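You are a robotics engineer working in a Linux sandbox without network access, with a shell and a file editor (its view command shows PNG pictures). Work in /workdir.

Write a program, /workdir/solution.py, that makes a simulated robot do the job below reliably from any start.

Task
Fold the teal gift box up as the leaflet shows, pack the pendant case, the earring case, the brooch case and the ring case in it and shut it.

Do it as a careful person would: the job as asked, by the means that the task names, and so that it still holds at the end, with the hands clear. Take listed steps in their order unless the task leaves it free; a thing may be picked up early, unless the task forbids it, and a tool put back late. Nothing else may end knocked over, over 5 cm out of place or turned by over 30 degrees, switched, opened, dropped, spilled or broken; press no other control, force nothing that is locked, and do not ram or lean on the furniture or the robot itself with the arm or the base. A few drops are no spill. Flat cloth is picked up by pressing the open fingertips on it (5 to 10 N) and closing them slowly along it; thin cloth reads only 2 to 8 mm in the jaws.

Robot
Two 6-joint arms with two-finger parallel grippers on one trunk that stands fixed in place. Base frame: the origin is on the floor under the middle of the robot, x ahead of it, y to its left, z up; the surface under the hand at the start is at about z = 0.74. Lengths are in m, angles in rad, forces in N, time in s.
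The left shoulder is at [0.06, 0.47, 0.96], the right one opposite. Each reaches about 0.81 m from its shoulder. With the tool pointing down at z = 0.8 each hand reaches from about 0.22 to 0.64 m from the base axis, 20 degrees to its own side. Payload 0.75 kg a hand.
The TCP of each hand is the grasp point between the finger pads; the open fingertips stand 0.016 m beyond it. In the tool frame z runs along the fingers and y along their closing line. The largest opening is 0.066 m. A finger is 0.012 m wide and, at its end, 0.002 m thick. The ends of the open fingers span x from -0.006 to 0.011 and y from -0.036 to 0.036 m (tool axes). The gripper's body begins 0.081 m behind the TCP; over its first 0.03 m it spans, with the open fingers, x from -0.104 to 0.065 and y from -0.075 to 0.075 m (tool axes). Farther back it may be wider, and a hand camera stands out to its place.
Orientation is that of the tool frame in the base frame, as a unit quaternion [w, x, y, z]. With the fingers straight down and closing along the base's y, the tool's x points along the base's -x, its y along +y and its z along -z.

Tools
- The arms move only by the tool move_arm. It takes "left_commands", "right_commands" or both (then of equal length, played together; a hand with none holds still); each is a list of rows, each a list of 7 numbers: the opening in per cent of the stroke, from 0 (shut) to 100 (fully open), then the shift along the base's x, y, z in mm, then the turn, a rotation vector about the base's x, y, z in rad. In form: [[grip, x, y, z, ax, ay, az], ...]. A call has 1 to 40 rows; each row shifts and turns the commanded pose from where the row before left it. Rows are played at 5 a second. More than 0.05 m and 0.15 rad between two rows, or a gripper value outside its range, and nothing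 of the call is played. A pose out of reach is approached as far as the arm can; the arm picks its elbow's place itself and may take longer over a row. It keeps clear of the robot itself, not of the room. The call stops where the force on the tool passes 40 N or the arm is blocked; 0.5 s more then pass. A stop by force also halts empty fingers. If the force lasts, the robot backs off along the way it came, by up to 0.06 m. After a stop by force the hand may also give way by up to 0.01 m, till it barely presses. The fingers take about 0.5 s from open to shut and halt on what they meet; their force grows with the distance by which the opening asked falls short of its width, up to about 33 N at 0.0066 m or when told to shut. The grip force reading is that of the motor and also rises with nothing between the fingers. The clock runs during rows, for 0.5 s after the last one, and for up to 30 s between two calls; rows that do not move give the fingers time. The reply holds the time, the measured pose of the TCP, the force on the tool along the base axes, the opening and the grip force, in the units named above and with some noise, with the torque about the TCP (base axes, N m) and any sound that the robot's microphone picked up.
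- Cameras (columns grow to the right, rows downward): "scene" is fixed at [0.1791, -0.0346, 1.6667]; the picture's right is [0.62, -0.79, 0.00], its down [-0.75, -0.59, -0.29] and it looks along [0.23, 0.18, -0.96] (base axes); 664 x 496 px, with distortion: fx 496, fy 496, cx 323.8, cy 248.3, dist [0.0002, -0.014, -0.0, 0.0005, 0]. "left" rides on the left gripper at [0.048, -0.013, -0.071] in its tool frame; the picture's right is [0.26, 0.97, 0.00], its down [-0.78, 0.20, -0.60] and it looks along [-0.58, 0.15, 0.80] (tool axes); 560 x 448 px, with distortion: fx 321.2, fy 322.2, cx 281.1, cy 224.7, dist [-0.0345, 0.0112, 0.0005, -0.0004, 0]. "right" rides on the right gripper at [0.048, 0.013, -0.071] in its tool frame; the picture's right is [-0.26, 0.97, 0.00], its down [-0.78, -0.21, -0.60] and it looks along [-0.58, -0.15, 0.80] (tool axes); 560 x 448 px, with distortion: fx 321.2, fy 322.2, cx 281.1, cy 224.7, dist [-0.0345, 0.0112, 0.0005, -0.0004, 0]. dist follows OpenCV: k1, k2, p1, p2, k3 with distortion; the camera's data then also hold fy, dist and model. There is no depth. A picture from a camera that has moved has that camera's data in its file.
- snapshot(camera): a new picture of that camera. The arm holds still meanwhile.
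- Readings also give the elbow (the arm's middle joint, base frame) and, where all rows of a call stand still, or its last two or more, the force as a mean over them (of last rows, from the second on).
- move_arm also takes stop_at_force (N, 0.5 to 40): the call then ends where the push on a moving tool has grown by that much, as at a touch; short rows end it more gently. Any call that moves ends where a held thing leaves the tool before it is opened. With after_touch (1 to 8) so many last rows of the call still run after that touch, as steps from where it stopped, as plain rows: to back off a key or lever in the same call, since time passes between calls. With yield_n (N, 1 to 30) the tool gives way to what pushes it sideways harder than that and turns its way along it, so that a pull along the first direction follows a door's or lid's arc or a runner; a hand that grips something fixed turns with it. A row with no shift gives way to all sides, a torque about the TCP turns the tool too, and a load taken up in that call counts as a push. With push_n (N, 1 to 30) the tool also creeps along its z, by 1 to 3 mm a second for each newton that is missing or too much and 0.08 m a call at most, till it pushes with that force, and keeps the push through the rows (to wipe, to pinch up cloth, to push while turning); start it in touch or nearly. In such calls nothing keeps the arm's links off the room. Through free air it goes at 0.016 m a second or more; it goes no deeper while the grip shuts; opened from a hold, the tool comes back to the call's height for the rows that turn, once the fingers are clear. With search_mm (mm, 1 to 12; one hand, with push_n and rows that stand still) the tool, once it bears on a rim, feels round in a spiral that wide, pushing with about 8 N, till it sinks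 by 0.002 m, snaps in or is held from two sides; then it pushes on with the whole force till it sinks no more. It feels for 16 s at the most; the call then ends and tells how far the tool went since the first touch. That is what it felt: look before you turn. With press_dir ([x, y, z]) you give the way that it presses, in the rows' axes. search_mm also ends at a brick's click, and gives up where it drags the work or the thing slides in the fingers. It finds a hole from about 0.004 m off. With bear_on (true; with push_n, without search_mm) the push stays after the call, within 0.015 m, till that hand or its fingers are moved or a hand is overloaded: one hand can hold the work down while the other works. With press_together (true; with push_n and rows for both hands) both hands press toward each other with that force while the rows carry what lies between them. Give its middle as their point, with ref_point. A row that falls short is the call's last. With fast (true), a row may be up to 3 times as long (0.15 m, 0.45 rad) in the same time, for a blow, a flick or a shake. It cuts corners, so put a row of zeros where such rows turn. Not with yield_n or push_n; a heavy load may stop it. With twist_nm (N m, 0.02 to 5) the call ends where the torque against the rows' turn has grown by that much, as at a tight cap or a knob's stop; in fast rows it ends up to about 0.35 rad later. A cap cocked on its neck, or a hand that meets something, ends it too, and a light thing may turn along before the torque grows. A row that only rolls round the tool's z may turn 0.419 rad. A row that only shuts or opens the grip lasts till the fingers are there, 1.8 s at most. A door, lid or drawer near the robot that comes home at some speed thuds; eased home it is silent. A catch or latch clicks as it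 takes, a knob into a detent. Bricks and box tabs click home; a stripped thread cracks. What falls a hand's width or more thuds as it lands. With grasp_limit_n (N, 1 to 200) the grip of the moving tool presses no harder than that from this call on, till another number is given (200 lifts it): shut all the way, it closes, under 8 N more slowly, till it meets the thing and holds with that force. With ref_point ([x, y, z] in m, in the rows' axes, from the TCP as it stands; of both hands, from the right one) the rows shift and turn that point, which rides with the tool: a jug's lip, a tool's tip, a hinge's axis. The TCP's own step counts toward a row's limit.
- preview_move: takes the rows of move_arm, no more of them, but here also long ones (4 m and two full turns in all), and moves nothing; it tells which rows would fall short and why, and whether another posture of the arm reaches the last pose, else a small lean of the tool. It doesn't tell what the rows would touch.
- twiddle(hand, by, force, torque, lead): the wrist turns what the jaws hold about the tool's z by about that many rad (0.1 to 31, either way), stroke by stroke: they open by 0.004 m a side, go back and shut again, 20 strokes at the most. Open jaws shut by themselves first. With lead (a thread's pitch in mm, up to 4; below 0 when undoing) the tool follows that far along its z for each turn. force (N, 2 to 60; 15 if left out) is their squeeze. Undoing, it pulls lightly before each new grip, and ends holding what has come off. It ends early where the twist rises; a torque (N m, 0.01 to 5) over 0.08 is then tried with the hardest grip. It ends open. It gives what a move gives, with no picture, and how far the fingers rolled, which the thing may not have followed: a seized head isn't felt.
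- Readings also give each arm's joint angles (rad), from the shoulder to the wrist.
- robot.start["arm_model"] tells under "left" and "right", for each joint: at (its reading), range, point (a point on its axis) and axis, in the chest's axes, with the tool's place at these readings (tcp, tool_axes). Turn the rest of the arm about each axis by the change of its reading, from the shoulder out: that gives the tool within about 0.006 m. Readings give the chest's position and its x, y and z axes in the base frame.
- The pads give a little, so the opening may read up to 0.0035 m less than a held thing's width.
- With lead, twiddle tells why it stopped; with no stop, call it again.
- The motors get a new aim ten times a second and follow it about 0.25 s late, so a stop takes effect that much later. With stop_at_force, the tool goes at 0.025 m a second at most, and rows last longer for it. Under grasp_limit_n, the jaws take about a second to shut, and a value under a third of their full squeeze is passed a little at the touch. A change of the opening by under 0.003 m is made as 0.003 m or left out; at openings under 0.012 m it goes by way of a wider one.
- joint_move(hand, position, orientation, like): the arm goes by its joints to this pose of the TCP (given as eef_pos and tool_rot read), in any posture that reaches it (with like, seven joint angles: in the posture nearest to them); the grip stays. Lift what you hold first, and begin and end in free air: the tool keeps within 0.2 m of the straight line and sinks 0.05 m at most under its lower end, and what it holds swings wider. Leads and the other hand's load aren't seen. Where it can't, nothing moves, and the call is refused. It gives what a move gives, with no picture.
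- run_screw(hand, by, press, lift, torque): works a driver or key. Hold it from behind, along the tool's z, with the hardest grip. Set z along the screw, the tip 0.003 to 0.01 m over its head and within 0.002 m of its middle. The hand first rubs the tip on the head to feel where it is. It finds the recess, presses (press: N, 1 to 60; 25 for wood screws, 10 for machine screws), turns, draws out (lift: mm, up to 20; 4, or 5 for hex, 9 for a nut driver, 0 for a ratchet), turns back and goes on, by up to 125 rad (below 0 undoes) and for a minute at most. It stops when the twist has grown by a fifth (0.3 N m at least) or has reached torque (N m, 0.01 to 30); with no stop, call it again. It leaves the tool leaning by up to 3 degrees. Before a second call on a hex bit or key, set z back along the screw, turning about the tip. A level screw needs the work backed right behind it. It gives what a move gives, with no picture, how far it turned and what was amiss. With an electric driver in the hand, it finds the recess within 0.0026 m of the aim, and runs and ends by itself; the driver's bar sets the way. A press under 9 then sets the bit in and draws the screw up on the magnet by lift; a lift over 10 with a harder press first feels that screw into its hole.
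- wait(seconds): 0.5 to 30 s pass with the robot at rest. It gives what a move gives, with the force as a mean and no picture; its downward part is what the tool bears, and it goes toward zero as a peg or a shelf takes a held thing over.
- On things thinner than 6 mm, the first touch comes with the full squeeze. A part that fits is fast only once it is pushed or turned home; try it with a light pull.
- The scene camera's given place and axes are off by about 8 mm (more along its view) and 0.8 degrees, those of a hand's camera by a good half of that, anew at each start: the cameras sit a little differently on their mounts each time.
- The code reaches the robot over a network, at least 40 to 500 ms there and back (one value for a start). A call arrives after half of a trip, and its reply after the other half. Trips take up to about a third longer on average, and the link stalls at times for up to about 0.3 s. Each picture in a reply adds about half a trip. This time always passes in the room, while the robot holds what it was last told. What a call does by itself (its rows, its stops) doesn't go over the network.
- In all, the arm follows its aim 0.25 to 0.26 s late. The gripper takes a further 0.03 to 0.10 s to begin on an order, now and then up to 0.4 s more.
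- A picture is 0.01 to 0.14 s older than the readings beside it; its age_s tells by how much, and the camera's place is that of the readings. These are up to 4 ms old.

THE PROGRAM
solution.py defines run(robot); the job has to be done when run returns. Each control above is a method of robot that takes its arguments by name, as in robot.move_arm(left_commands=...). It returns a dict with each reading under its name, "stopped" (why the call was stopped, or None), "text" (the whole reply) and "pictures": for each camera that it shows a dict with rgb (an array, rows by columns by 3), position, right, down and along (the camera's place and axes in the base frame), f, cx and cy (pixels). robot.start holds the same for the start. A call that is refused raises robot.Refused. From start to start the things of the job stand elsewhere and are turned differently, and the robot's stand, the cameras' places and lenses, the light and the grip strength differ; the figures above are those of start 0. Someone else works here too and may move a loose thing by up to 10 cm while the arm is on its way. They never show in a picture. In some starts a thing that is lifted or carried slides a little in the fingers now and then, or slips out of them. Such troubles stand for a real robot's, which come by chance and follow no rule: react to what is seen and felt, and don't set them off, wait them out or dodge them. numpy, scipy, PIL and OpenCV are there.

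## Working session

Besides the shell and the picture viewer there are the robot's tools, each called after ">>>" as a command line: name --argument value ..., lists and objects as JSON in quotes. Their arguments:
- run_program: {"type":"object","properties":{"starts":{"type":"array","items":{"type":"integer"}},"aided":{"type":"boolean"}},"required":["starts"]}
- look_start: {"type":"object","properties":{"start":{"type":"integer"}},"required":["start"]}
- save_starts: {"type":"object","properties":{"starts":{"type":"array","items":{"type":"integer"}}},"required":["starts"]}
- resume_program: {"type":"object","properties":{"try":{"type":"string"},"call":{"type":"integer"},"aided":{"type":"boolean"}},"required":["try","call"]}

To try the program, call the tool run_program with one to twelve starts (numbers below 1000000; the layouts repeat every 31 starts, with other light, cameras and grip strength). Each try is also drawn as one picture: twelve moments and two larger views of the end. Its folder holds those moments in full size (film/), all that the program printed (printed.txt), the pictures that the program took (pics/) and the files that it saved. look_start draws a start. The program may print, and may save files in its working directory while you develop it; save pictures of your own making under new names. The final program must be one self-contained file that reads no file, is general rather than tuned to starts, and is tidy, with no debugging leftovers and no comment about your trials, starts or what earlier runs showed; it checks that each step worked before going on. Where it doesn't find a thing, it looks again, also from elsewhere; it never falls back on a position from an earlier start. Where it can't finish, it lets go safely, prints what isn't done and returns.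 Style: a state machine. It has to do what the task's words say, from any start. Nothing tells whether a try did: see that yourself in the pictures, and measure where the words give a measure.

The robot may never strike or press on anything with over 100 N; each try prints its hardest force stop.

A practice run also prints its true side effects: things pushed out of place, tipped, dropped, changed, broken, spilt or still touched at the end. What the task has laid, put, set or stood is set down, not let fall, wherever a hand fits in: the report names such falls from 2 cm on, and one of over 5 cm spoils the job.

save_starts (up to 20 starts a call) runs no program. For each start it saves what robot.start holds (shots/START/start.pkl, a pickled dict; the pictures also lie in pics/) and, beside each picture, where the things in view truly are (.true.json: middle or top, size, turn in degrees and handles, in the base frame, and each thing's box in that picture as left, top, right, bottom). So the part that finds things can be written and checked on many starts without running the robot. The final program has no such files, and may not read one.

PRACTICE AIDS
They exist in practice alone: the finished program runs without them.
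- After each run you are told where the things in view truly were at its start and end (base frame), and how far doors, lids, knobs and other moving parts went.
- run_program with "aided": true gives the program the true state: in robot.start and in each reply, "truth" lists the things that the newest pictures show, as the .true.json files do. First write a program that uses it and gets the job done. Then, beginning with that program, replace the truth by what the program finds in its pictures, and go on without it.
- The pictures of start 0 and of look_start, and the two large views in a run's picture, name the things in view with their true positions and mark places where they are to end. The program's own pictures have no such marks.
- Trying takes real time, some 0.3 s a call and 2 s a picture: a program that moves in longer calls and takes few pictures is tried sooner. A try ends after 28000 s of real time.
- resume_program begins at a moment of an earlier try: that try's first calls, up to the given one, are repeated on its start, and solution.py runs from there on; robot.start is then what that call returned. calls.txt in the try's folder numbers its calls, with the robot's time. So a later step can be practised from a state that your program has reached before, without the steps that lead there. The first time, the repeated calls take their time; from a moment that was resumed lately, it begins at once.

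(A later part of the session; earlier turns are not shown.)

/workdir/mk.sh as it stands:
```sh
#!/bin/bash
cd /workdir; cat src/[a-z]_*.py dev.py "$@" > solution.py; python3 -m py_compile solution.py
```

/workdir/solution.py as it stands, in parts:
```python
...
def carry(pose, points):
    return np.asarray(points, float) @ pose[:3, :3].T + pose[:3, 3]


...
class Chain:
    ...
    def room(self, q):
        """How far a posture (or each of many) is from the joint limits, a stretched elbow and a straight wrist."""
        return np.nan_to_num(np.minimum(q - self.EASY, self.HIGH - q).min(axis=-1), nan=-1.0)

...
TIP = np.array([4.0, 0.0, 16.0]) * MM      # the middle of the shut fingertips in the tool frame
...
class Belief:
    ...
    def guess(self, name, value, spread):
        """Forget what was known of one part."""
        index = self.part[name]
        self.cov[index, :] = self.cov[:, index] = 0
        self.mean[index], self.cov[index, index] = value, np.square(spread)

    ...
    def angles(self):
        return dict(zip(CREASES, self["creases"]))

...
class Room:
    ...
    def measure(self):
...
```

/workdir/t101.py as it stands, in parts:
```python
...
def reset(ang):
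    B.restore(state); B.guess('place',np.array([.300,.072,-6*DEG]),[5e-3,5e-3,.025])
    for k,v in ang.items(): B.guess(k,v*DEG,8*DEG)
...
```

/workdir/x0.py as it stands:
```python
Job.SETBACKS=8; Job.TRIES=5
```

```bash
cd /workdir; cp solution.py final_D.py; ./mk.sh x0.py; cat t101.py | head -30; cat > t109.py <<'E'
from t101 import *
import time
reset(dict(back=86,lid=87,flap=85)); rig.room.bare[:]=True; rig.room.measure()
p0=np.array(B['place']).copy(); print(p0)
for place in ([0.45,0.1,0.],[0.45,-0.1,1.5],[0.5,0.2,3.],[0.38,0.0,-1.5],[0.55,0.0,-1.],[0.58,0.1,0.5]):
    B.guess('place',np.array(place),[1e-3]*3); t=time.time()
    try:
        pl,way=G['_plan_any'](rig,[partial(seating,B.angles())],[]); print(place,pl.side,round(pl.score,2),len(way),np.round(carry(pl.stroke.keys[0].pose,TIP)*1000),round(time.time()-t,1))
    except Trouble as e: print(place,e)
E
timeout 80 python t109.py; cat src/[a-z]_*.py > solution.py; cmp solution.py final_D.py && echo final
```

```text
from t99 import *
from multiprocessing import Pool
state,B.locked=pickle.load(open('cal_202.pkl','rb'))
fs=sorted(glob.glob('runs/090_start202/pics/*.png'),key=lambda f:int(os.path.basename(f).split('_')[0]))
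B.packed.clear()
for n,xy in zip(CASES,((-34,25),(30,25),(32,-22),(-25,-22))): B.packed[n]=frame(pos=(xy[0]*MM,xy[1]*MM,0))
def reset(ang):
    B.restore(state); B.guess('place',np.array([.300,.072,-6*DEG]),[5e-3,5e-3,.025])
    for k,v in ang.items(): B.guess(k,v*DEG,8*DEG)
def show(): return {k:round(v/DEG) for k,v in B.angles().items() if k in ('back','lid','flap','left wing','right wing')},np.round(B['place']*(1000,1000,57.3))
def one(a):
    f,ang=a; reset(ang); p=pic(f)
    r=G['_take_in'](B,p,['lid','back','flap'],searches=[(0.025,15*DEG)])
    im=cv2.imread(f); fr=B.frames(); pose=B.camera(p)
    for s in SOLIDS:
        px,d=p.pixels(pose,carry(fr[s.panel],s.vertices[:len(s.corners)]))
        if (d>0.02).all(): cv2.polylines(im,[np.clip(px,-3000,3000).astype(np.int32)],True,(0,0,255),1)
    return (os.path.basename(f),ang['back'],r,*show()),cv2.resize(im,(560,448))
if __name__=='__main__':
  jobs=[(f,a) for a in (dict(back=52,lid=51,flap=31),dict(back=88,lid=93,flap=87)) for f in fs[-5:]]+[(fs[-6],dict(back=90,lid=64,flap=62))]
  with Pool(6) as P: res=P.map(one,jobs)
  for r,_ in res: print(*r)
  ims=[i for _,i in res[:5]+res[-1:]]
  cv2.imwrite('m.png',np.vstack([np.hstack(ims[:3]),np.hstack(ims[3:])]))
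[ 0.3  0.1 -0.1]
[0.45, 0.1, 0.0] left 0.4 0 [-30. -28.  55.] 0.2
[0.45, -0.1, 1.5] right 0.4 0 [-30. -28.  55.] 0.2
[0.5, 0.2, 3.0] left 0.4 0 [  0. -28.  55.] 0.2
[0.38, 0.0, -1.5] left 0.4 0 [-30. -28.  55.] 0.2
[0.55, 0.0, -1.0] left 0.2 0 [-28. -28.  56.] 0.2
[0.58, 0.1, 0.5] left 0.18 0 [ -0. -32.  58.] 0.2
final
```

>>> run_program --starts '[215,222,223,224,225,226,227,228,229,230,231]'

```text
start 215: the program ran to its end; ended at 1573 s after 686 calls; force stops 0; side effects: none; picture: runs/092_start215/film.png
truly, at the start (base frame, m): teal gift box middle [0.405, 0.148, 0.741], turned -66.0 degrees; pendant case middle [0.403, -0.123, 0.752], turned -80.0 degrees; teal gift box inside top [0.407, 0.148, 0.743], turned -66.0 degrees; earring case middle [0.412, -0.205, 0.752], turned -90.0 degrees; brooch case middle [0.483, -0.115, 0.752], turned -87.0 degrees; ring case middle [0.491, -0.197, 0.752], turned -76.0 degrees; teal gift box front wall middle [0.326, 0.113, 0.741], turned to -0.0 degrees (shut 90.0, open 0.0); teal gift box wall top middle [0.305, 0.104, 0.741], turned to -0.0 degrees (shut 90.0, open 0.0); teal gift box inner wall middle [0.283, 0.094, 0.741], turned to 0.0 degrees (shut 90.0, open 0.0); teal gift box right front ear middle [0.367, 0.015, 0.741], turned to -0.0 degrees (shut 90.0, open 0.0); teal gift box right side middle [0.448, 0.05, 0.741], turned to 0.0 degrees (shut 90.0, open 0.0); teal gift box left front ear middle [0.282, 0.21, 0.741], turned to -0.0 degrees (shut 90.0, open 0.0); teal gift box left side middle [0.363, 0.245, 0.741], turned to 0.0 degrees (shut 90.0, open 0.0); teal gift box back wall middle [0.485, 0.183, 0.741], turned to -0.0 degrees (shut 90.0, open 0.0); teal gift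 box right back ear middle [0.527, 0.085, 0.741], turned to 0.0 degrees (shut 90.0, open 0.0); teal gift box left back ear middle [0.442, 0.28, 0.741], turned to 0.0 degrees (shut 90.0, open 0.0)
truly, at the end (base frame, m): teal gift box middle [0.371, 0.078, 0.741], turned -17.0 degrees; polishing cloth middle [0.508, -0.397, 0.756], its own corners [[0.424, -0.363, 0.741], [0.404, -0.445, 0.742], [0.574, -0.395, 0.741], [0.545, -0.272, 0.741]], 32% lying open; folded work t-shirt middle [0.474, 0.596, 0.769], turned -88.0 degrees; folded work t-shirt middle [0.481, 0.589, 0.749], turned -91.0 degrees; teal gift box back wall middle [0.391, 0.143, 0.762], turned to 87.0 degrees (shut 90.0, open 0.0); order tray middle [0.447, -0.159, 0.744], turned -84.0 degrees; teal gift box left lid wing middle [0.295, 0.107, 0.765], turned to 96.0 degrees (shut 90.0, open 0.0); teal gift box left side middle [0.288, 0.104, 0.762], turned to 89.6 degrees (shut 90.0, open 0.0); teal gift box lid middle [0.373, 0.085, 0.78], turned to 94.5 degrees (shut 90.0, open 0.0); teal gift box right lid wing middle [0.449, 0.06, 0.765], turned to 96.4 degrees (shut 90.0, open 0.0); teal gift box right side middle [0.454, 0.053, 0.762], turned to 89.6 degrees (shut 90.0, open 0.0); teal gift box wall top middle [0.352, 0.018, 0.782], turned to 80.4 degrees (shut 90.0, open 0.0); teal gift box inner wall middle [0.353, 0.021, 0.763], turned to 98.4 degrees (shut 90.0, open 0.0); teal gift box front wall middle [0.351, 0.015, 0.762], turned to 89.3 degrees (shut 90.0, open 0.0)
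truly, parts that move: teal gift box front wall turns from 90 (shut) to 0 (open) degrees: -0 at the start, -0.8 to 90.8 on the way, 89.3 at the end; teal gift box wall top turns from 90 (shut) to 0 (open) degrees: -0 at the start, -0.4 to 81.7 on the way, 80.4 at the end; teal gift box inner wall turns from 90 (shut) to 0 (open) degrees: 0 at the start, -1.1 to 128.5 on the way, 98.4 at the end; teal gift box right front ear turns from 90 (shut) to 0 (open) degrees: -0 at the start, -19.6 to 143.7 on the way, 89.5 at the end; teal gift box right side turns from 90 (shut) to 0 (open) degrees: 0 at the start, 0 to 143 on the way, 89.6 at the end; teal gift box left front ear turns from 90 (shut) to 0 (open) degrees: -0 at the start, -9.6 to 151.4 on the way, 89.5 at the end; teal gift box left side turns from 90 (shut) to 0 (open) degrees: 0 at the start, 0 to 140.9 on the way, 89.6 at the end; teal gift box back wall turns from 90 (shut) to 0 (open) degrees: -0 at the start, -1.4 to 90.8 on the way, 87 at the end
The box is folded, packed and shut.

start 222: the program ran to its end; ended at 1759 s after 741 calls; force stops 0; side effects: none; picture: runs/092_start222/film.png
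truly, at the start (base frame, m): teal gift box middle [0.386, 0.282, 0.741], turned -70.0 degrees; pendant case middle [0.378, -0.1, 0.752], turned 4.0 degrees; teal gift box inside top [0.388, 0.283, 0.743], turned -70.0 degrees; earring case middle [0.46, -0.1, 0.752], turned -6.0 degrees; brooch case middle [0.378, -0.02, 0.752], turned -3.0 degrees; ring case middle [0.46, -0.02, 0.752], turned 8.0 degrees; order tray middle [0.418, -0.06, 0.744], turned 0.0 degrees; teal gift box front wall middle [0.305, 0.253, 0.741], turned to -0.0 degrees (shut 90.0, open 0.0); teal gift box wall top middle [0.283, 0.245, 0.741], turned to -0.0 degrees (shut 90.0, open 0.0); teal gift box right front ear middle [0.34, 0.152, 0.741], turned to -0.0 degrees (shut 90.0, open 0.0); teal gift box inner wall middle [0.261, 0.237, 0.741], turned to 0.0 degrees (shut 90.0, open 0.0); teal gift box right side middle [0.423, 0.182, 0.741], turned to 0.0 degrees (shut 90.0, open 0.0); teal gift box back wall middle [0.468, 0.312, 0.741], turned to -0.0 degrees (shut 90.0, open 0.0); teal gift box left front ear middle [0.267, 0.353, 0.741], turned to -0.0 degrees (shut 90.0, open 0.0); polishing cloth middle [0.458, -0.297, 0.756], its own corners [[0.374, -0.263, 0.741], [0.354, -0.345, 0.742], [0.524, -0.295, 0.741], [0.495, -0.172, 0.741]], 32% lying open; teal gift box left side middle [0.35, 0.383, 0.741], turned to 0.0 degrees (shut 90.0, open 0.0)
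truly, at the end (base frame, m): teal gift box middle [0.373, 0.134, 0.741], turned -1.0 degrees; teal gift box inside top [0.373, 0.135, 0.743], turned -1.0 degrees; polishing cloth middle [0.458, -0.297, 0.756], its own corners [[0.374, -0.263, 0.741], [0.354, -0.345, 0.742], [0.524, -0.295, 0.741], [0.495, -0.172, 0.741]], 32% lying open; teal gift box back wall middle [0.374, 0.201, 0.762], turned to 87.0 degrees (shut 90.0, open 0.0); teal gift box lid middle [0.373, 0.141, 0.78], turned to 94.6 degrees (shut 90.0, open 0.0); folded work t-shirt middle [0.422, 0.691, 0.769], turned -89.0 degrees; folded work t-shirt middle [0.428, 0.683, 0.749], turned -91.0 degrees; teal gift box left lid wing middle [0.292, 0.14, 0.765], turned to 94.9 degrees (shut 90.0, open 0.0); teal gift box left side middle [0.286, 0.135, 0.762], turned to 89.6 degrees (shut 90.0, open 0.0); teal gift box right lid wing middle [0.453, 0.138, 0.765], turned to 100.3 degrees (shut 90.0, open 0.0); teal gift box right side middle [0.459, 0.133, 0.762], turned to 90.5 degrees (shut 90.0, open 0.0); teal gift box lid flap middle [0.372, 0.078, 0.762], turned to 84.8 degrees (shut 90.0, open 0.0); teal gift box wall top middle [0.372, 0.07, 0.782], turned to 87.0 degrees (shut 90.0, open 0.0); teal gift box inner wall middle [0.372, 0.074, 0.762], turned to 92.0 degrees (shut 90.0, open 0.0); teal gift box left front ear middle [0.311, 0.071, 0.762], turned to 89.5 degrees (shut 90.0, open 0.0); teal gift box front wall middle [0.372, 0.067, 0.762], turned to 89.2 degrees (shut 90.0, open 0.0)
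truly, parts that move: teal gift box front wall turns from 90 (shut) to 0 (open) degrees: -0 at the start, -1.2 to 90.7 on the way, 89.2 at the end; teal gift box wall top turns from 90 (shut) to 0 (open) degrees: -0 at the start, -0.5 to 88.5 on the way, 87 at the end; teal gift box right front ear turns from 90 (shut) to 0 (open) degrees: -0 at the start, -18.8 to 147.4 on the way, 89.5 at the end; teal gift box inner wall turns from 90 (shut) to 0 (open) degrees: 0 at the start, -1.2 to 122.8 on the way, 92 at the end; teal gift box right side turns from 90 (shut) to 0 (open) degrees: 0 at the start, 0 to 142.8 on the way, 90.5 at the end; teal gift box back wall turns from 90 (shut) to 0 (open) degrees: -0 at the start, -0.6 to 90.7 on the way, 87 at the end; teal gift box left front ear turns from 90 (shut) to 0 (open) degrees: -0 at the start, -12.8 to 150.1 on the way, 89.5 at the end; teal gift box left side turns from 90 (shut) to 0 (open) degrees: 0 at the start, 0 to 142.3 on the way, 89.6 at the end
Setback: the fingers missed the earring case.
The box is folded, packed and shut.

start 223: the program ran to its end; ended at 1786 s after 772 calls; force stops 0; side effects: none; picture: runs/092_start223/film.png
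truly, at the start (base frame, m): teal gift box middle [0.304, 0.177, 0.741], turned -91.0 degrees; pendant case middle [0.272, -0.146, 0.752], turned 12.0 degrees; teal gift box inside top [0.306, 0.177, 0.743], turned -91.0 degrees; earring case middle [0.353, -0.135, 0.752], turned 2.0 degrees; brooch case middle [0.26, -0.067, 0.752], turned 5.0 degrees; ring case middle [0.342, -0.056, 0.752], turned 16.0 degrees; order tray middle [0.306, -0.101, 0.744], turned 8.0 degrees; teal gift box back wall middle [0.391, 0.176, 0.741], turned to -0.0 degrees (shut 90.0, open 0.0); teal gift box right side middle [0.302, 0.071, 0.741], turned to 0.0 degrees (shut 90.0, open 0.0); teal gift box right back ear middle [0.388, 0.069, 0.741], turned to 0.0 degrees (shut 90.0, open 0.0); teal gift box front wall middle [0.218, 0.179, 0.741], turned to -0.0 degrees (shut 90.0, open 0.0); teal gift box left side middle [0.307, 0.284, 0.741], turned to 0.0 degrees (shut 90.0, open 0.0); teal gift box wall top middle [0.194, 0.18, 0.741], turned to -0.0 degrees (shut 90.0, open 0.0); teal gift box right front ear middle [0.214, 0.073, 0.741], turned to -0.0 degrees (shut 90.0, open 0.0); teal gift box left back ear middle [0.393, 0.282, 0.741], turned to 0.0 degrees (shut 90.0, open 0.0); teal gift box lid middle [0.473, 0.174, 0.741], turned to -0.0 degrees (shut 90.0, open 0.0)
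truly, at the end (base frame, m): teal gift box middle [0.416, 0.1, 0.741], turned -4.0 degrees; teal gift box inside top [0.417, 0.101, 0.743], turned -4.0 degrees; polishing cloth middle [0.408, -0.347, 0.756], its own corners [[0.324, -0.313, 0.741], [0.304, -0.395, 0.742], [0.474, -0.345, 0.741], [0.445, -0.222, 0.741]], 32% lying open; folded work t-shirt middle [0.372, 0.641, 0.769], turned -89.0 degrees; folded work t-shirt middle [0.378, 0.633, 0.749], turned -91.0 degrees; teal gift box back wall middle [0.421, 0.167, 0.762], turned to 87.0 degrees (shut 90.0, open 0.0); teal gift box left lid wing middle [0.336, 0.11, 0.765], turned to 94.6 degrees (shut 90.0, open 0.0); teal gift box left side middle [0.33, 0.105, 0.762], turned to 89.5 degrees (shut 90.0, open 0.0); teal gift box lid middle [0.417, 0.107, 0.78], turned to 94.5 degrees (shut 90.0, open 0.0); order tray middle [0.302, -0.106, 0.744], turned 7.0 degrees; teal gift box right lid wing middle [0.496, 0.1, 0.765], turned to 100.1 degrees (shut 90.0, open 0.0); teal gift box right side middle [0.503, 0.094, 0.762], turned to 90.7 degrees (shut 90.0, open 0.0); teal gift box left front ear middle [0.351, 0.04, 0.762], turned to 89.5 degrees (shut 90.0, open 0.0); teal gift box lid flap middle [0.413, 0.045, 0.763], turned to 84.9 degrees (shut 90.0, open 0.0); teal gift box wall top middle [0.413, 0.036, 0.782], turned to 81.8 degrees (shut 90.0, open 0.0); teal gift box inner wall middle [0.413, 0.04, 0.763], turned to 97.1 degrees (shut 90.0, open 0.0)
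truly, parts that move: teal gift box back wall turns from 90 (shut) to 0 (open) degrees: -0 at the start, -1.2 to 90.6 on the way, 87 at the end; teal gift box right side turns from 90 (shut) to 0 (open) degrees: 0 at the start, 0 to 142.1 on the way, 90.7 at the end; teal gift box right back ear turns from 90 (shut) to 0 (open) degrees: 0 at the start, -17 to 146.2 on the way, 89.3 at the end; teal gift box front wall turns from 90 (shut) to 0 (open) degrees: -0 at the start, -0.1 to 90.7 on the way, 89.3 at the end; teal gift box left side turns from 90 (shut) to 0 (open) degrees: 0 at the start, 0 to 143.5 on the way, 89.5 at the end; teal gift box wall top turns from 90 (shut) to 0 (open) degrees: -0 at the start, -0 to 81.9 on the way, 81.8 at the end; teal gift box right front ear turns from 90 (shut) to 0 (open) degrees: -0 at the start, -17.1 to 150.3 on the way, 89.5 at the end; teal gift box left back ear turns from 90 (shut) to 0 (open) degrees: 0 at the start, -20.9 to 151.6 on the way, 89.3 at the end
Setback: the brooch case has moved.
The box is folded, packed and shut.

start 224: the program ran to its end; ended at 1520 s after 716 calls; force stops 0; side effects: none; picture: runs/092_start224/film.png
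truly, at the start (base frame, m): teal gift box middle [0.387, 0.136, 0.741], turned -75.0 degrees; pendant case middle [0.421, -0.134, 0.752], turned 131.0 degrees; teal gift box inside top [0.389, 0.137, 0.743], turned -75.0 degrees; earring case middle [0.371, -0.068, 0.752], turned 121.0 degrees; brooch case middle [0.357, -0.182, 0.752], turned 124.0 degrees; ring case middle [0.308, -0.117, 0.752], turned 135.0 degrees; order tray middle [0.365, -0.126, 0.744], turned 127.0 degrees; teal gift box inner wall middle [0.259, 0.102, 0.741], turned to 0.0 degrees (shut 90.0, open 0.0); teal gift box wall top middle [0.281, 0.108, 0.741], turned to -0.0 degrees (shut 90.0, open 0.0); teal gift box front wall middle [0.304, 0.114, 0.741], turned to -0.0 degrees (shut 90.0, open 0.0); teal gift box right front ear middle [0.33, 0.011, 0.741], turned to -0.0 degrees (shut 90.0, open 0.0); polishing cloth middle [0.458, -0.397, 0.756], its own corners [[0.374, -0.363, 0.741], [0.354, -0.445, 0.742], [0.524, -0.395, 0.741], [0.495, -0.272, 0.741]], 32% lying open; teal gift box left front ear middle [0.275, 0.216, 0.741], turned to -0.0 degrees (shut 90.0, open 0.0); teal gift box right side middle [0.415, 0.033, 0.741], turned to 0.0 degrees (shut 90.0, open 0.0); teal gift box left side middle [0.36, 0.239, 0.741], turned to 0.0 degrees (shut 90.0, open 0.0); teal gift box back wall middle [0.471, 0.159, 0.741], turned to -0.0 degrees (shut 90.0, open 0.0)
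truly, at the end (base frame, m): teal gift box middle [0.379, 0.089, 0.741], turned 3.0 degrees; teal gift box inside top [0.379, 0.091, 0.743], turned 3.0 degrees; polishing cloth middle [0.458, -0.397, 0.756], its own corners [[0.374, -0.363, 0.741], [0.354, -0.445, 0.742], [0.524, -0.395, 0.741], [0.495, -0.272, 0.741]], 32% lying open; folded work t-shirt middle [0.423, 0.592, 0.769], turned -88.0 degrees; folded work t-shirt middle [0.429, 0.586, 0.749], turned -91.0 degrees; teal gift box back wall middle [0.375, 0.156, 0.762], turned to 87.1 degrees (shut 90.0, open 0.0); order tray middle [0.365, -0.127, 0.744], turned 127.0 degrees; teal gift box lid middle [0.379, 0.096, 0.778], turned to 95.9 degrees (shut 90.0, open 0.0); teal gift box left lid wing middle [0.298, 0.09, 0.763], turned to 95.0 degrees (shut 90.0, open 0.0); teal gift box left side middle [0.292, 0.084, 0.762], turned to 89.7 degrees (shut 90.0, open 0.0); teal gift box right lid wing middle [0.458, 0.098, 0.764], turned to 100.1 degrees (shut 90.0, open 0.0); teal gift box right side middle [0.465, 0.093, 0.762], turned to 90.4 degrees (shut 90.0, open 0.0); teal gift box lid flap middle [0.382, 0.034, 0.759], turned to 83.5 degrees (shut 90.0, open 0.0); teal gift box wall top middle [0.382, 0.025, 0.782], turned to 84.3 degrees (shut 90.0, open 0.0); teal gift box inner wall middle [0.382, 0.029, 0.763], turned to 94.6 degrees (shut 90.0, open 0.0); teal gift box left front ear middle [0.321, 0.022, 0.762], turned to 89.5 degrees (shut 90.0, open 0.0)
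truly, parts that move: teal gift box inner wall turns from 90 (shut) to 0 (open) degrees: 0 at the start, -1.5 to 122.3 on the way, 94.6 at the end; teal gift box wall top turns from 90 (shut) to 0 (open) degrees: -0 at the start, -0 to 86.1 on the way, 84.3 at the end; teal gift box front wall turns from 90 (shut) to 0 (open) degrees: -0 at the start, -2.7 to 90.7 on the way, 89.3 at the end; teal gift box right front ear turns from 90 (shut) to 0 (open) degrees: -0 at the start, -18.3 to 146.7 on the way, 89.5 at the end; teal gift box left front ear turns from 90 (shut) to 0 (open) degrees: -0 at the start, -6.7 to 150.8 on the way, 89.5 at the end; teal gift box right side turns from 90 (shut) to 0 (open) degrees: 0 at the start, 0 to 142.6 on the way, 90.4 at the end; teal gift box left side turns from 90 (shut) to 0 (open) degrees: 0 at the start, 0 to 139.2 on the way, 89.7 at the end; teal gift box back wall turns from 90 (shut) to 0 (open) degrees: -0 at the start, -1.4 to 90.6 on the way, 87.1 at the end
The box is folded, packed and shut.

start 225: the program ran to its end; ended at 1730 s after 766 calls; force stops 0; side effects: none; picture: runs/092_start225/film.png
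truly, at the start (base frame, m): teal gift box middle [0.439, 0.128, 0.741], turned -56.0 degrees; pendant case middle [0.464, -0.211, 0.752], turned 92.0 degrees; teal gift box inside top [0.44, 0.128, 0.743], turned -56.0 degrees; earring case middle [0.466, -0.129, 0.752], turned 82.0 degrees; brooch case middle [0.384, -0.209, 0.752], turned 85.0 degrees; ring case middle [0.386, -0.127, 0.752], turned 96.0 degrees; teal gift box wall top middle [0.347, 0.066, 0.741], turned to -0.0 degrees (shut 90.0, open 0.0); teal gift box front wall middle [0.367, 0.079, 0.741], turned to -0.0 degrees (shut 90.0, open 0.0); teal gift box inner wall middle [0.328, 0.054, 0.741], turned to 0.0 degrees (shut 90.0, open 0.0); teal gift box left front ear middle [0.307, 0.167, 0.741], turned to -0.0 degrees (shut 90.0, open 0.0); teal gift box right front ear middle [0.425, -0.01, 0.741], turned to -0.0 degrees (shut 90.0, open 0.0); teal gift box left side middle [0.38, 0.216, 0.741], turned to 0.0 degrees (shut 90.0, open 0.0); order tray middle [0.425, -0.17, 0.744], turned 88.0 degrees; teal gift box right side middle [0.498, 0.039, 0.741], turned to 0.0 degrees (shut 90.0, open 0.0); teal gift box back wall middle [0.511, 0.176, 0.741], turned to -0.0 degrees (shut 90.0, open 0.0); teal gift box left back ear middle [0.452, 0.264, 0.741], turned to 0.0 degrees (shut 90.0, open 0.0)
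truly, at the end (base frame, m): teal gift box inside top [0.413, 0.056, 0.743], turned -23.0 degrees; folded work t-shirt middle [0.521, 0.542, 0.769], turned -90.0 degrees; folded work t-shirt middle [0.527, 0.534, 0.749], turned -92.0 degrees; polishing cloth middle [0.558, -0.447, 0.756], its own corners [[0.474, -0.413, 0.741], [0.454, -0.495, 0.742], [0.624, -0.445, 0.741], [0.595, -0.322, 0.741]], 32% lying open; order tray middle [0.424, -0.171, 0.744], turned 89.0 degrees; teal gift box left back ear middle [0.379, 0.138, 0.761], turned to 89.3 degrees (shut 90.0, open 0.0); teal gift box back wall middle [0.439, 0.116, 0.762], turned to 87.5 degrees (shut 90.0, open 0.0); teal gift box left lid wing middle [0.34, 0.091, 0.763], turned to 94.9 degrees (shut 90.0, open 0.0); teal gift box left side middle [0.333, 0.089, 0.762], turned to 89.7 degrees (shut 90.0, open 0.0); teal gift box lid middle [0.415, 0.061, 0.778], turned to 95.6 degrees (shut 90.0, open 0.0); teal gift box wall top middle [0.387, -0.004, 0.782], turned to 84.4 degrees (shut 90.0, open 0.0); teal gift box front wall middle [0.386, -0.007, 0.762], turned to 89.3 degrees (shut 90.0, open 0.0); teal gift box lid flap middle [0.39, 0.004, 0.759], turned to 83.9 degrees (shut 90.0, open 0.0)
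truly, parts that move: teal gift box wall top turns from 90 (shut) to 0 (open) degrees: -0 at the start, -0.4 to 84.5 on the way, 84.4 at the end; teal gift box front wall turns from 90 (shut) to 0 (open) degrees: -0 at the start, -1.2 to 90.7 on the way, 89.3 at the end; teal gift box inner wall turns from 90 (shut) to 0 (open) degrees: 0 at the start, -1.3 to 122.2 on the way, 94.5 at the end; teal gift box left front ear turns from 90 (shut) to 0 (open) degrees: -0 at the start, -10.1 to 149.3 on the way, 89.5 at the end; teal gift box right front ear turns from 90 (shut) to 0 (open) degrees: -0 at the start, -16.6 to 142.3 on the way, 89.5 at the end; teal gift box left side turns from 90 (shut) to 0 (open) degrees: 0 at the start, 0 to 141.1 on the way, 89.7 at the end; teal gift box right side turns from 90 (shut) to 0 (open) degrees: 0 at the start, 0 to 141.9 on the way, 90.7 at the end; teal gift box back wall turns from 90 (shut) to 0 (open) degrees: -0 at the start, -0.8 to 90.6 on the way, 87.5 at the end
Setback: the pendant case has moved.
The box is folded, packed and shut.

start 226: the program ran to its end; ended at 1668 s after 707 calls; force stops 0; side effects: none; picture: runs/092_start226/film.png
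truly, at the start (base frame, m): teal gift box middle [0.398, 0.057, 0.741], turned 7.0 degrees; pendant case middle [0.291, -0.178, 0.752], turned -76.0 degrees; teal gift box inside top [0.398, 0.058, 0.743], turned 7.0 degrees; earring case middle [0.305, -0.259, 0.752], turned -86.0 degrees; brooch case middle [0.37, -0.164, 0.752], turned -83.0 degrees; ring case middle [0.384, -0.245, 0.752], turned -72.0 degrees; polishing cloth middle [0.458, -0.447, 0.756], its own corners [[0.374, -0.413, 0.741], [0.354, -0.495, 0.742], [0.524, -0.445, 0.741], [0.495, -0.322, 0.741]], 32% lying open; teal gift box left side middle [0.293, 0.044, 0.741], turned to 0.0 degrees (shut 90.0, open 0.0); teal gift box front wall middle [0.409, -0.03, 0.741], turned to -0.0 degrees (shut 90.0, open 0.0); teal gift box left front ear middle [0.303, -0.044, 0.741], turned to -0.0 degrees (shut 90.0, open 0.0); teal gift box wall top middle [0.412, -0.053, 0.741], turned to -0.0 degrees (shut 90.0, open 0.0); teal gift box back wall middle [0.388, 0.143, 0.741], turned to -0.0 degrees (shut 90.0, open 0.0); teal gift box left back ear middle [0.283, 0.129, 0.741], turned to 0.0 degrees (shut 90.0, open 0.0); teal gift box inner wall middle [0.414, -0.076, 0.741], turned to 0.0 degrees (shut 90.0, open 0.0); teal gift box right side middle [0.504, 0.069, 0.741], turned to 0.0 degrees (shut 90.0, open 0.0); teal gift box right front ear middle [0.515, -0.018, 0.741], turned to -0.0 degrees (shut 90.0, open 0.0)
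truly, at the end (base frame, m): teal gift box middle [0.365, 0.099, 0.741], turned -17.0 degrees; teal gift box inside top [0.366, 0.101, 0.743], turned -17.0 degrees; polishing cloth middle [0.458, -0.447, 0.756], its own corners [[0.374, -0.413, 0.741], [0.354, -0.495, 0.742], [0.524, -0.445, 0.741], [0.495, -0.322, 0.741]], 32% lying open; folded work t-shirt middle [0.422, 0.541, 0.769], turned -89.0 degrees; folded work t-shirt middle [0.428, 0.533, 0.749], turned -91.0 degrees; order tray middle [0.339, -0.213, 0.744], turned -81.0 degrees; teal gift box left back ear middle [0.323, 0.179, 0.762], turned to 89.3 degrees (shut 90.0, open 0.0); teal gift box back wall middle [0.385, 0.164, 0.762], turned to 86.9 degrees (shut 90.0, open 0.0); teal gift box left lid wing middle [0.29, 0.128, 0.766], turned to 96.3 degrees (shut 90.0, open 0.0); teal gift box left side middle [0.283, 0.125, 0.762], turned to 89.5 degrees (shut 90.0, open 0.0); teal gift box lid middle [0.368, 0.106, 0.781], turned to 93.4 degrees (shut 90.0, open 0.0); teal gift box right side middle [0.448, 0.074, 0.762], turned to 91.2 degrees (shut 90.0, open 0.0); teal gift box lid flap middle [0.349, 0.047, 0.765], turned to 85.9 degrees (shut 90.0, open 0.0); teal gift box wall top middle [0.347, 0.039, 0.782], turned to 87.4 degrees (shut 90.0, open 0.0); teal gift box inner wall middle [0.348, 0.042, 0.762], turned to 91.6 degrees (shut 90.0, open 0.0); teal gift box front wall middle [0.346, 0.036, 0.762], turned to 89.2 degrees (shut 90.0, open 0.0)
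truly, parts that move: teal gift box left side turns from 90 (shut) to 0 (open) degrees: 0 at the start, 0 to 142.4 on the way, 89.5 at the end; teal gift box front wall turns from 90 (shut) to 0 (open) degrees: -0 at the start, -1 to 90.7 on the way, 89.2 at the end; teal gift box left front ear turns from 90 (shut) to 0 (open) degrees: -0 at the start, -13 to 143.2 on the way, 89.5 at the end; teal gift box wall top turns from 90 (shut) to 0 (open) degrees: -0 at the start, -0.2 to 89.1 on the way, 87.4 at the end; teal gift box back wall turns from 90 (shut) to 0 (open) degrees: -0 at the start, -0.4 to 90.6 on the way, 86.9 at the end; teal gift box left back ear turns from 90 (shut) to 0 (open) degrees: 0 at the start, -13.3 to 151.3 on the way, 89.3 at the end; teal gift box inner wall turns from 90 (shut) to 0 (open) degrees: 0 at the start, -1.2 to 122.6 on the way, 91.6 at the end; teal gift box right side turns from 90 (shut) to 0 (open) degrees: 0 at the start, 0 to 138.2 on the way, 91.2 at the end
The box is folded, packed and shut.

start 227: the program ran to its end; ended at 1660 s after 687 calls; force stops 0; side effects: none; picture: runs/092_start227/film.png
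truly, at the start (base frame, m): teal gift box middle [0.371, 0.162, 0.741], turned -86.0 degrees; pendant case middle [0.456, -0.157, 0.752], turned -21.0 degrees; teal gift box inside top [0.373, 0.162, 0.743], turned -86.0 degrees; earring case middle [0.53, -0.192, 0.752], turned -31.0 degrees; brooch case middle [0.49, -0.085, 0.752], turned -28.0 degrees; ring case middle [0.564, -0.12, 0.752], turned -17.0 degrees; order tray middle [0.509, -0.138, 0.744], turned -25.0 degrees; teal gift box front wall middle [0.285, 0.156, 0.741], turned to -0.0 degrees (shut 90.0, open 0.0); teal gift box wall top middle [0.261, 0.155, 0.741], turned to -0.0 degrees (shut 90.0, open 0.0); teal gift box right front ear middle [0.291, 0.05, 0.741], turned to 0.0 degrees (shut 90.0, open 0.0); teal gift box right side middle [0.379, 0.056, 0.741], turned to 0.0 degrees (shut 90.0, open 0.0); teal gift box back wall middle [0.458, 0.168, 0.741], turned to -0.0 degrees (shut 90.0, open 0.0); teal gift box left front ear middle [0.276, 0.262, 0.741], turned to 0.0 degrees (shut 90.0, open 0.0); teal gift box left side middle [0.364, 0.269, 0.741], turned to 0.0 degrees (shut 90.0, open 0.0); teal gift box right back ear middle [0.464, 0.062, 0.741], turned to 0.0 degrees (shut 90.0, open 0.0); polishing cloth middle [0.508, -0.397, 0.756], its own corners [[0.424, -0.363, 0.741], [0.404, -0.445, 0.742], [0.574, -0.395, 0.741], [0.545, -0.272, 0.741]], 32% lying open
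truly, at the end (base frame, m): teal gift box inside top [0.341, 0.106, 0.743], turned -14.0 degrees; polishing cloth middle [0.508, -0.397, 0.756], its own corners [[0.424, -0.363, 0.741], [0.404, -0.445, 0.742], [0.574, -0.395, 0.741], [0.545, -0.272, 0.741]], 32% lying open; folded work t-shirt middle [0.472, 0.591, 0.769], turned -89.0 degrees; folded work t-shirt middle [0.478, 0.583, 0.749], turned -91.0 degrees; teal gift box back wall middle [0.356, 0.17, 0.762], turned to 87.4 degrees (shut 90.0, open 0.0); teal gift box left lid wing middle [0.264, 0.128, 0.764], turned to 97.1 degrees (shut 90.0, open 0.0); teal gift box left side middle [0.256, 0.124, 0.762], turned to 89.6 degrees (shut 90.0, open 0.0); teal gift box lid middle [0.342, 0.111, 0.778], turned to 95.5 degrees (shut 90.0, open 0.0); teal gift box right lid wing middle [0.419, 0.09, 0.764], turned to 98.5 degrees (shut 90.0, open 0.0); teal gift box right side middle [0.424, 0.084, 0.762], turned to 91.0 degrees (shut 90.0, open 0.0); order tray middle [0.509, -0.138, 0.744], turned -25.0 degrees; teal gift box wall top middle [0.326, 0.042, 0.782], turned to 88.5 degrees (shut 90.0, open 0.0); teal gift box lid flap middle [0.328, 0.05, 0.759], turned to 83.9 degrees (shut 90.0, open 0.0); teal gift box inner wall middle [0.326, 0.046, 0.762], turned to 90.5 degrees (shut 90.0, open 0.0); teal gift box front wall middle [0.325, 0.039, 0.762], turned to 89.2 degrees (shut 90.0, open 0.0)
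truly, parts that move: teal gift box front wall turns from 90 (shut) to 0 (open) degrees: -0 at the start, -1.2 to 90.7 on the way, 89.2 at the end; teal gift box wall top turns from 90 (shut) to 0 (open) degrees: -0 at the start, -0.3 to 90 on the way, 88.5 at the end; teal gift box right front ear turns from 90 (shut) to 0 (open) degrees: 0 at the start, -26.1 to 146.3 on the way, 89.5 at the end; teal gift box right side turns from 90 (shut) to 0 (open) degrees: 0 at the start, 0 to 145.4 on the way, 91 at the end; teal gift box back wall turns from 90 (shut) to 0 (open) degrees: -0 at the start, -0.7 to 90.7 on the way, 87.4 at the end; teal gift box left front ear turns from 90 (shut) to 0 (open) degrees: 0 at the start, -8.7 to 150 on the way, 89.5 at the end; teal gift box left side turns from 90 (shut) to 0 (open) degrees: 0 at the start, 0 to 140.4 on the way, 89.6 at the end; teal gift box right back ear turns from 90 (shut) to 0 (open) degrees: 0 at the start, -26 to 149.2 on the way, 89.4 at the end
The box is folded, packed and shut.

start 228: the program ran to its end; ended at 1573 s after 702 calls; force stops 0; side effects: none; picture: runs/092_start228/film.png
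truly, at the start (base frame, m): teal gift box middle [0.374, 0.157, 0.741], turned -64.0 degrees; pendant case middle [0.552, -0.129, 0.752], turned 177.0 degrees; teal gift box inside top [0.375, 0.157, 0.743], turned -64.0 degrees; earring case middle [0.471, -0.118, 0.752], turned 167.0 degrees; brooch case middle [0.542, -0.208, 0.752], turned 170.0 degrees; ring case middle [0.46, -0.198, 0.752], turned -179.0 degrees; teal gift box front wall middle [0.296, 0.118, 0.741], turned to -0.0 degrees (shut 90.0, open 0.0); teal gift box right front ear middle [0.342, 0.022, 0.741], turned to -0.0 degrees (shut 90.0, open 0.0); teal gift box wall top middle [0.275, 0.108, 0.741], turned to -0.0 degrees (shut 90.0, open 0.0); teal gift box right side middle [0.421, 0.061, 0.741], turned to 0.0 degrees (shut 90.0, open 0.0); teal gift box inner wall middle [0.254, 0.097, 0.741], turned to -0.0 degrees (shut 90.0, open 0.0); teal gift box back wall middle [0.452, 0.195, 0.741], turned to -0.0 degrees (shut 90.0, open 0.0); teal gift box right back ear middle [0.498, 0.099, 0.741], turned to 0.0 degrees (shut 90.0, open 0.0); teal gift box left front ear middle [0.248, 0.213, 0.741], turned to -0.0 degrees (shut 90.0, open 0.0); teal gift box left side middle [0.327, 0.252, 0.741], turned to 0.0 degrees (shut 90.0, open 0.0); teal gift box left back ear middle [0.404, 0.29, 0.741], turned to 0.0 degrees (shut 90.0, open 0.0)
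truly, at the end (base frame, m): teal gift box middle [0.327, 0.07, 0.741], turned -7.0 degrees; polishing cloth middle [0.508, -0.397, 0.756], its own corners [[0.424, -0.363, 0.741], [0.404, -0.445, 0.742], [0.574, -0.395, 0.741], [0.545, -0.272, 0.741]], 32% lying open; folded work t-shirt middle [0.472, 0.591, 0.769], turned -89.0 degrees; folded work t-shirt middle [0.478, 0.583, 0.749], turned -91.0 degrees; teal gift box back wall middle [0.335, 0.137, 0.762], turned to 87.0 degrees (shut 90.0, open 0.0); order tray middle [0.507, -0.163, 0.744], turned 173.0 degrees; teal gift box lid middle [0.328, 0.077, 0.78], turned to 94.3 degrees (shut 90.0, open 0.0); teal gift box left lid wing middle [0.249, 0.085, 0.765], turned to 99.9 degrees (shut 90.0, open 0.0); teal gift box left side middle [0.242, 0.081, 0.762], turned to 91.8 degrees (shut 90.0, open 0.0); teal gift box right lid wing middle [0.408, 0.065, 0.765], turned to 95.0 degrees (shut 90.0, open 0.0); teal gift box right side middle [0.413, 0.06, 0.762], turned to 89.6 degrees (shut 90.0, open 0.0); teal gift box wall top middle [0.319, 0.007, 0.782], turned to 85.0 degrees (shut 90.0, open 0.0); teal gift box inner wall middle [0.32, 0.011, 0.762], turned to 93.9 degrees (shut 90.0, open 0.0); teal gift box front wall middle [0.319, 0.004, 0.762], turned to 89.3 degrees (shut 90.0, open 0.0)
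truly, parts that move: teal gift box front wall turns from 90 (shut) to 0 (open) degrees: -0 at the start, -1.7 to 90.7 on the way, 89.3 at the end; teal gift box right front ear turns from 90 (shut) to 0 (open) degrees: -0 at the start, -19.1 to 143.8 on the way, 89.5 at the end; teal gift box wall top turns from 90 (shut) to 0 (open) degrees: -0 at the start, -0.4 to 85.9 on the way, 85 at the end; teal gift box right side turns from 90 (shut) to 0 (open) degrees: 0 at the start, 0 to 142.9 on the way, 89.6 at the end; teal gift box inner wall turns from 90 (shut) to 0 (open) degrees: -0 at the start, -1 to 122.6 on the way, 93.9 at the end; teal gift box back wall turns from 90 (shut) to 0 (open) degrees: -0 at the start, -0.4 to 90.6 on the way, 87 at the end; teal gift box right back ear turns from 90 (shut) to 0 (open) degrees: 0 at the start, -19.1 to 147.2 on the way, 89.3 at the end; teal gift box left front ear turns from 90 (shut) to 0 (open) degrees: -0 at the start, -7.1 to 151 on the way, 89.5 at the end
Setback: the pendant case has moved.
The box is folded, packed and shut.

start 229: the program ran to its end; ended at 1583 s after 705 calls; force stops 0; side effects: none; picture: runs/092_start229/film.png
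truly, at the start (base frame, m): teal gift box middle [0.38, 0.149, 0.741], turned 180.0 degrees; pendant case middle [0.4, -0.165, 0.752], turned -86.0 degrees; teal gift box inside top [0.38, 0.147, 0.743], turned 180.0 degrees; earring case middle [0.4, -0.247, 0.752], turned -96.0 degrees; brooch case middle [0.48, -0.165, 0.752], turned -93.0 degrees; ring case middle [0.48, -0.247, 0.752], turned -82.0 degrees; teal gift box back wall middle [0.379, 0.062, 0.741], turned to -0.0 degrees (shut 90.0, open 0.0); teal gift box right side middle [0.273, 0.149, 0.741], turned to 0.0 degrees (shut 90.0, open 0.0); order tray middle [0.44, -0.205, 0.744], turned -90.0 degrees; teal gift box right back ear middle [0.273, 0.063, 0.741], turned to 0.0 degrees (shut 90.0, open 0.0); teal gift box lid flap middle [0.378, -0.097, 0.741], turned to 0.0 degrees (shut 90.0, open 0.0); teal gift box front wall middle [0.38, 0.235, 0.741], turned to -0.0 degrees (shut 90.0, open 0.0); teal gift box right front ear middle [0.274, 0.237, 0.741], turned to -0.0 degrees (shut 90.0, open 0.0); teal gift box lid middle [0.378, -0.02, 0.741], turned to 0.0 degrees (shut 90.0, open 0.0); teal gift box wall top middle [0.38, 0.259, 0.741], turned to -0.0 degrees (shut 90.0, open 0.0); teal gift box left side middle [0.486, 0.148, 0.741], turned to 0.0 degrees (shut 90.0, open 0.0)
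truly, at the end (base frame, m): teal gift box middle [0.35, 0.022, 0.741], turned -31.0 degrees; teal gift box inside top [0.351, 0.024, 0.743], turned -31.0 degrees; folded work t-shirt middle [0.472, 0.541, 0.769], turned -89.0 degrees; folded work t-shirt middle [0.478, 0.533, 0.749], turned -91.0 degrees; polishing cloth middle [0.508, -0.447, 0.756], its own corners [[0.424, -0.413, 0.741], [0.404, -0.495, 0.742], [0.574, -0.445, 0.741], [0.545, -0.322, 0.741]], 32% lying open; order tray middle [0.441, -0.206, 0.744], turned -90.0 degrees; teal gift box back wall middle [0.385, 0.08, 0.762], turned to 87.0 degrees (shut 90.0, open 0.0); teal gift box left lid wing middle [0.283, 0.068, 0.764], turned to 95.2 degrees (shut 90.0, open 0.0); teal gift box left side middle [0.275, 0.067, 0.762], turned to 89.6 degrees (shut 90.0, open 0.0); teal gift box wall top middle [0.317, -0.032, 0.782], turned to 84.8 degrees (shut 90.0, open 0.0); teal gift box front wall middle [0.315, -0.035, 0.762], turned to 89.3 degrees (shut 90.0, open 0.0); teal gift box lid middle [0.353, 0.028, 0.779], turned to 95.2 degrees (shut 90.0, open 0.0); teal gift box inner wall middle [0.319, -0.029, 0.762], turned to 94.2 degrees (shut 90.0, open 0.0); teal gift box lid flap middle [0.321, -0.025, 0.761], turned to 84.2 degrees (shut 90.0, open 0.0); teal gift box right side middle [0.423, -0.022, 0.762], turned to 91.8 degrees (shut 90.0, open 0.0); teal gift box right lid wing middle [0.42, -0.014, 0.764], turned to 100.1 degrees (shut 90.0, open 0.0)
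truly, parts that move: teal gift box back wall turns from 90 (shut) to 0 (open) degrees: -0 at the start, -0.7 to 90.7 on the way, 87 at the end; teal gift box right side turns from 90 (shut) to 0 (open) degrees: 0 at the start, 0 to 143.6 on the way, 91.8 at the end; teal gift box right back ear turns from 90 (shut) to 0 (open) degrees: 0 at the start, -21.2 to 149.3 on the way, 89.4 at the end; teal gift box lid flap turns from 90 (shut) to 0 (open) degrees: 0 at the start, 0 to 114.2 on the way, 84.2 at the end; teal gift box front wall turns from 90 (shut) to 0 (open) degrees: -0 at the start, -0.1 to 90.7 on the way, 89.3 at the end; teal gift box right front ear turns from 90 (shut) to 0 (open) degrees: -0 at the start, -21.2 to 147.1 on the way, 89.5 at the end; teal gift box lid turns from 90 (shut) to 0 (open) degrees: 0 at the start, -0.4 to 95.2 on the way, 95.2 at the end; teal gift box wall top turns from 90 (shut) to 0 (open) degrees: -0 at the start, -0 to 86.5 on the way, 84.8 at the end
The box is folded, packed and shut.

start 230: the program ran to its end; ended at 1814 s after 767 calls; force stops 1, the hardest at 40 N; side effects: none; picture: runs/092_start230/film.png
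truly, at the start (base frame, m): teal gift box middle [0.336, 0.17, 0.741], turned -108.0 degrees; pendant case middle [0.318, -0.12, 0.752], turned -89.0 degrees; teal gift box inside top [0.338, 0.17, 0.743], turned -108.0 degrees; earring case middle [0.314, -0.202, 0.752], turned -99.0 degrees; brooch case middle [0.398, -0.124, 0.752], turned -96.0 degrees; ring case middle [0.394, -0.206, 0.752], turned -85.0 degrees; teal gift box right side middle [0.303, 0.069, 0.741], turned to 0.0 degrees (shut 90.0, open 0.0); teal gift box front wall middle [0.253, 0.197, 0.741], turned to -0.0 degrees (shut 90.0, open 0.0); teal gift box back wall middle [0.419, 0.144, 0.741], turned to -0.0 degrees (shut 90.0, open 0.0); teal gift box wall top middle [0.231, 0.204, 0.741], turned to -0.0 degrees (shut 90.0, open 0.0); teal gift box right back ear middle [0.385, 0.043, 0.741], turned to 0.0 degrees (shut 90.0, open 0.0); teal gift box inner wall middle [0.209, 0.211, 0.741], turned to -0.0 degrees (shut 90.0, open 0.0); teal gift box left side middle [0.369, 0.272, 0.741], turned to 0.0 degrees (shut 90.0, open 0.0); teal gift box left front ear middle [0.285, 0.299, 0.741], turned to -0.0 degrees (shut 90.0, open 0.0); teal gift box left back ear middle [0.451, 0.245, 0.741], turned to 0.0 degrees (shut 90.0, open 0.0); order tray middle [0.356, -0.162, 0.744], turned -93.0 degrees
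truly, at the end (base frame, m): teal gift box middle [0.37, 0.063, 0.741], turned 0.0 degrees; teal gift box inside top [0.37, 0.064, 0.743], turned 0.0 degrees; polishing cloth middle [0.458, -0.397, 0.756], its own corners [[0.374, -0.363, 0.741], [0.354, -0.445, 0.742], [0.524, -0.395, 0.741], [0.495, -0.272, 0.741]], 32% lying open; folded work t-shirt middle [0.423, 0.595, 0.769], turned -88.0 degrees; folded work t-shirt middle [0.429, 0.59, 0.749], turned -90.0 degrees; order tray middle [0.356, -0.162, 0.744], turned -93.0 degrees; teal gift box left back ear middle [0.306, 0.126, 0.761], turned to 89.3 degrees (shut 90.0, open 0.0); teal gift box back wall middle [0.37, 0.13, 0.762], turned to 87.0 degrees (shut 90.0, open 0.0); teal gift box lid middle [0.37, 0.07, 0.779], turned to 95.0 degrees (shut 90.0, open 0.0); teal gift box left lid wing middle [0.289, 0.068, 0.764], turned to 94.1 degrees (shut 90.0, open 0.0); teal gift box left side middle [0.284, 0.063, 0.762], turned to 89.6 degrees (shut 90.0, open 0.0); teal gift box right lid wing middle [0.45, 0.068, 0.765], turned to 99.0 degrees (shut 90.0, open 0.0); teal gift box right side middle [0.456, 0.063, 0.762], turned to 91.1 degrees (shut 90.0, open 0.0); teal gift box wall top middle [0.37, -0.001, 0.782], turned to 84.4 degrees (shut 90.0, open 0.0); teal gift box lid flap middle [0.37, 0.008, 0.761], turned to 84.4 degrees (shut 90.0, open 0.0); teal gift box left front ear middle [0.309, -0.001, 0.762], turned to 89.5 degrees (shut 90.0, open 0.0)
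truly, parts that move: teal gift box right side turns from 90 (shut) to 0 (open) degrees: 0 at the start, 0 to 145.2 on the way, 91.1 at the end; teal gift box front wall turns from 90 (shut) to 0 (open) degrees: -0 at the start, -1.1 to 97.1 on the way, 89.3 at the end; teal gift box back wall turns from 90 (shut) to 0 (open) degrees: -0 at the start, -1.2 to 90.6 on the way, 87 at the end; teal gift box wall top turns from 90 (shut) to 0 (open) degrees: -0 at the start, -0.2 to 84.6 on the way, 84.4 at the end; teal gift box right back ear turns from 90 (shut) to 0 (open) degrees: 0 at the start, -25.5 to 150.7 on the way, 89.4 at the end; teal gift box inner wall turns from 90 (shut) to 0 (open) degrees: -0 at the start, -1.1 to 123.6 on the way, 94.6 at the end; teal gift box left side turns from 90 (shut) to 0 (open) degrees: 0 at the start, 0 to 142.1 on the way, 89.6 at the end; teal gift box left front ear turns from 90 (shut) to 0 (open) degrees: -0 at the start, -17.2 to 151 on the way, 89.5 at the end
Setback: the left hand was stopped: stopped in row 4 (left hand): the force on the tool passed its limit at 40 N (the readings are from after the stop); the commanded pose is now the measured one.
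Setback: the pendant case has moved.
The box is folded, packed and shut.

start 231: the program ran to its end; ended at 2177 s after 703 calls; force stops 0; side effects: set box back is still touched; set box lid is still touched; set box flap is still touched; picture: runs/092_start231/film.png
truly, at the start (base frame, m): teal gift box middle [0.374, 0.113, 0.741], turned -55.0 degrees; pendant case middle [0.412, -0.235, 0.752], turned 6.0 degrees; teal gift box inside top [0.376, 0.114, 0.743], turned -55.0 degrees; earring case middle [0.494, -0.232, 0.752], turned -4.0 degrees; brooch case middle [0.409, -0.155, 0.752], turned -1.0 degrees; ring case middle [0.491, -0.152, 0.752], turned 10.0 degrees; teal gift box front wall middle [0.303, 0.063, 0.741], turned to -0.0 degrees (shut 90.0, open 0.0); teal gift box wall top middle [0.284, 0.05, 0.741], turned to -0.0 degrees (shut 90.0, open 0.0); order tray middle [0.451, -0.193, 0.744], turned 2.0 degrees; teal gift box inner wall middle [0.265, 0.037, 0.741], turned to 0.0 degrees (shut 90.0, open 0.0); teal gift box right front ear middle [0.363, -0.025, 0.741], turned to -0.0 degrees (shut 90.0, open 0.0); teal gift box right side middle [0.435, 0.026, 0.741], turned to 0.0 degrees (shut 90.0, open 0.0); teal gift box left front ear middle [0.241, 0.15, 0.741], turned to -0.0 degrees (shut 90.0, open 0.0); teal gift box left side middle [0.313, 0.2, 0.741], turned to 0.0 degrees (shut 90.0, open 0.0); teal gift box back wall middle [0.445, 0.163, 0.741], turned to -0.0 degrees (shut 90.0, open 0.0); teal gift box right back ear middle [0.506, 0.075, 0.741], turned to 0.0 degrees (shut 90.0, open 0.0)
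truly, at the end (base frame, m): teal gift box middle [0.272, -0.373, 0.788], turned 20.0 degrees; pendant case middle [0.412, -0.235, 0.752], turned 6.0 degrees; teal gift box inside top [0.272, -0.371, 0.79], turned 20.0 degrees; earring case middle [0.494, -0.232, 0.752], turned -4.0 degrees; brooch case middle [0.409, -0.155, 0.752], turned -1.0 degrees; ring case middle [0.491, -0.152, 0.752], turned 10.0 degrees; teal gift box inner wall middle [0.314, -0.444, 0.822], turned to 70.0 degrees (shut 90.0, open 0.0); teal gift box wall top middle [0.313, -0.46, 0.808], turned to 28.5 degrees (shut 90.0, open 0.0); teal gift box left front ear middle [0.245, -0.454, 0.829], turned to 85.8 degrees (shut 90.0, open 0.0); teal gift box front wall middle [0.301, -0.448, 0.793], turned to 51.4 degrees (shut 90.0, open 0.0); teal gift box left side middle [0.203, -0.4, 0.844], turned to 80.6 degrees (shut 90.0, open 0.0); teal gift box right front ear middle [0.357, -0.415, 0.774], turned to 83.8 degrees (shut 90.0, open 0.0); teal gift box left back ear middle [0.206, -0.331, 0.845], turned to 85.6 degrees (shut 90.0, open 0.0); teal gift box right side middle [0.357, -0.345, 0.769], turned to 80.2 degrees (shut 90.0, open 0.0); teal gift box right back ear middle [0.321, -0.29, 0.789], turned to 85.7 degrees (shut 90.0, open 0.0); teal gift box back wall middle [0.247, -0.29, 0.799], turned to 0.5 degrees (shut 90.0, open 0.0)
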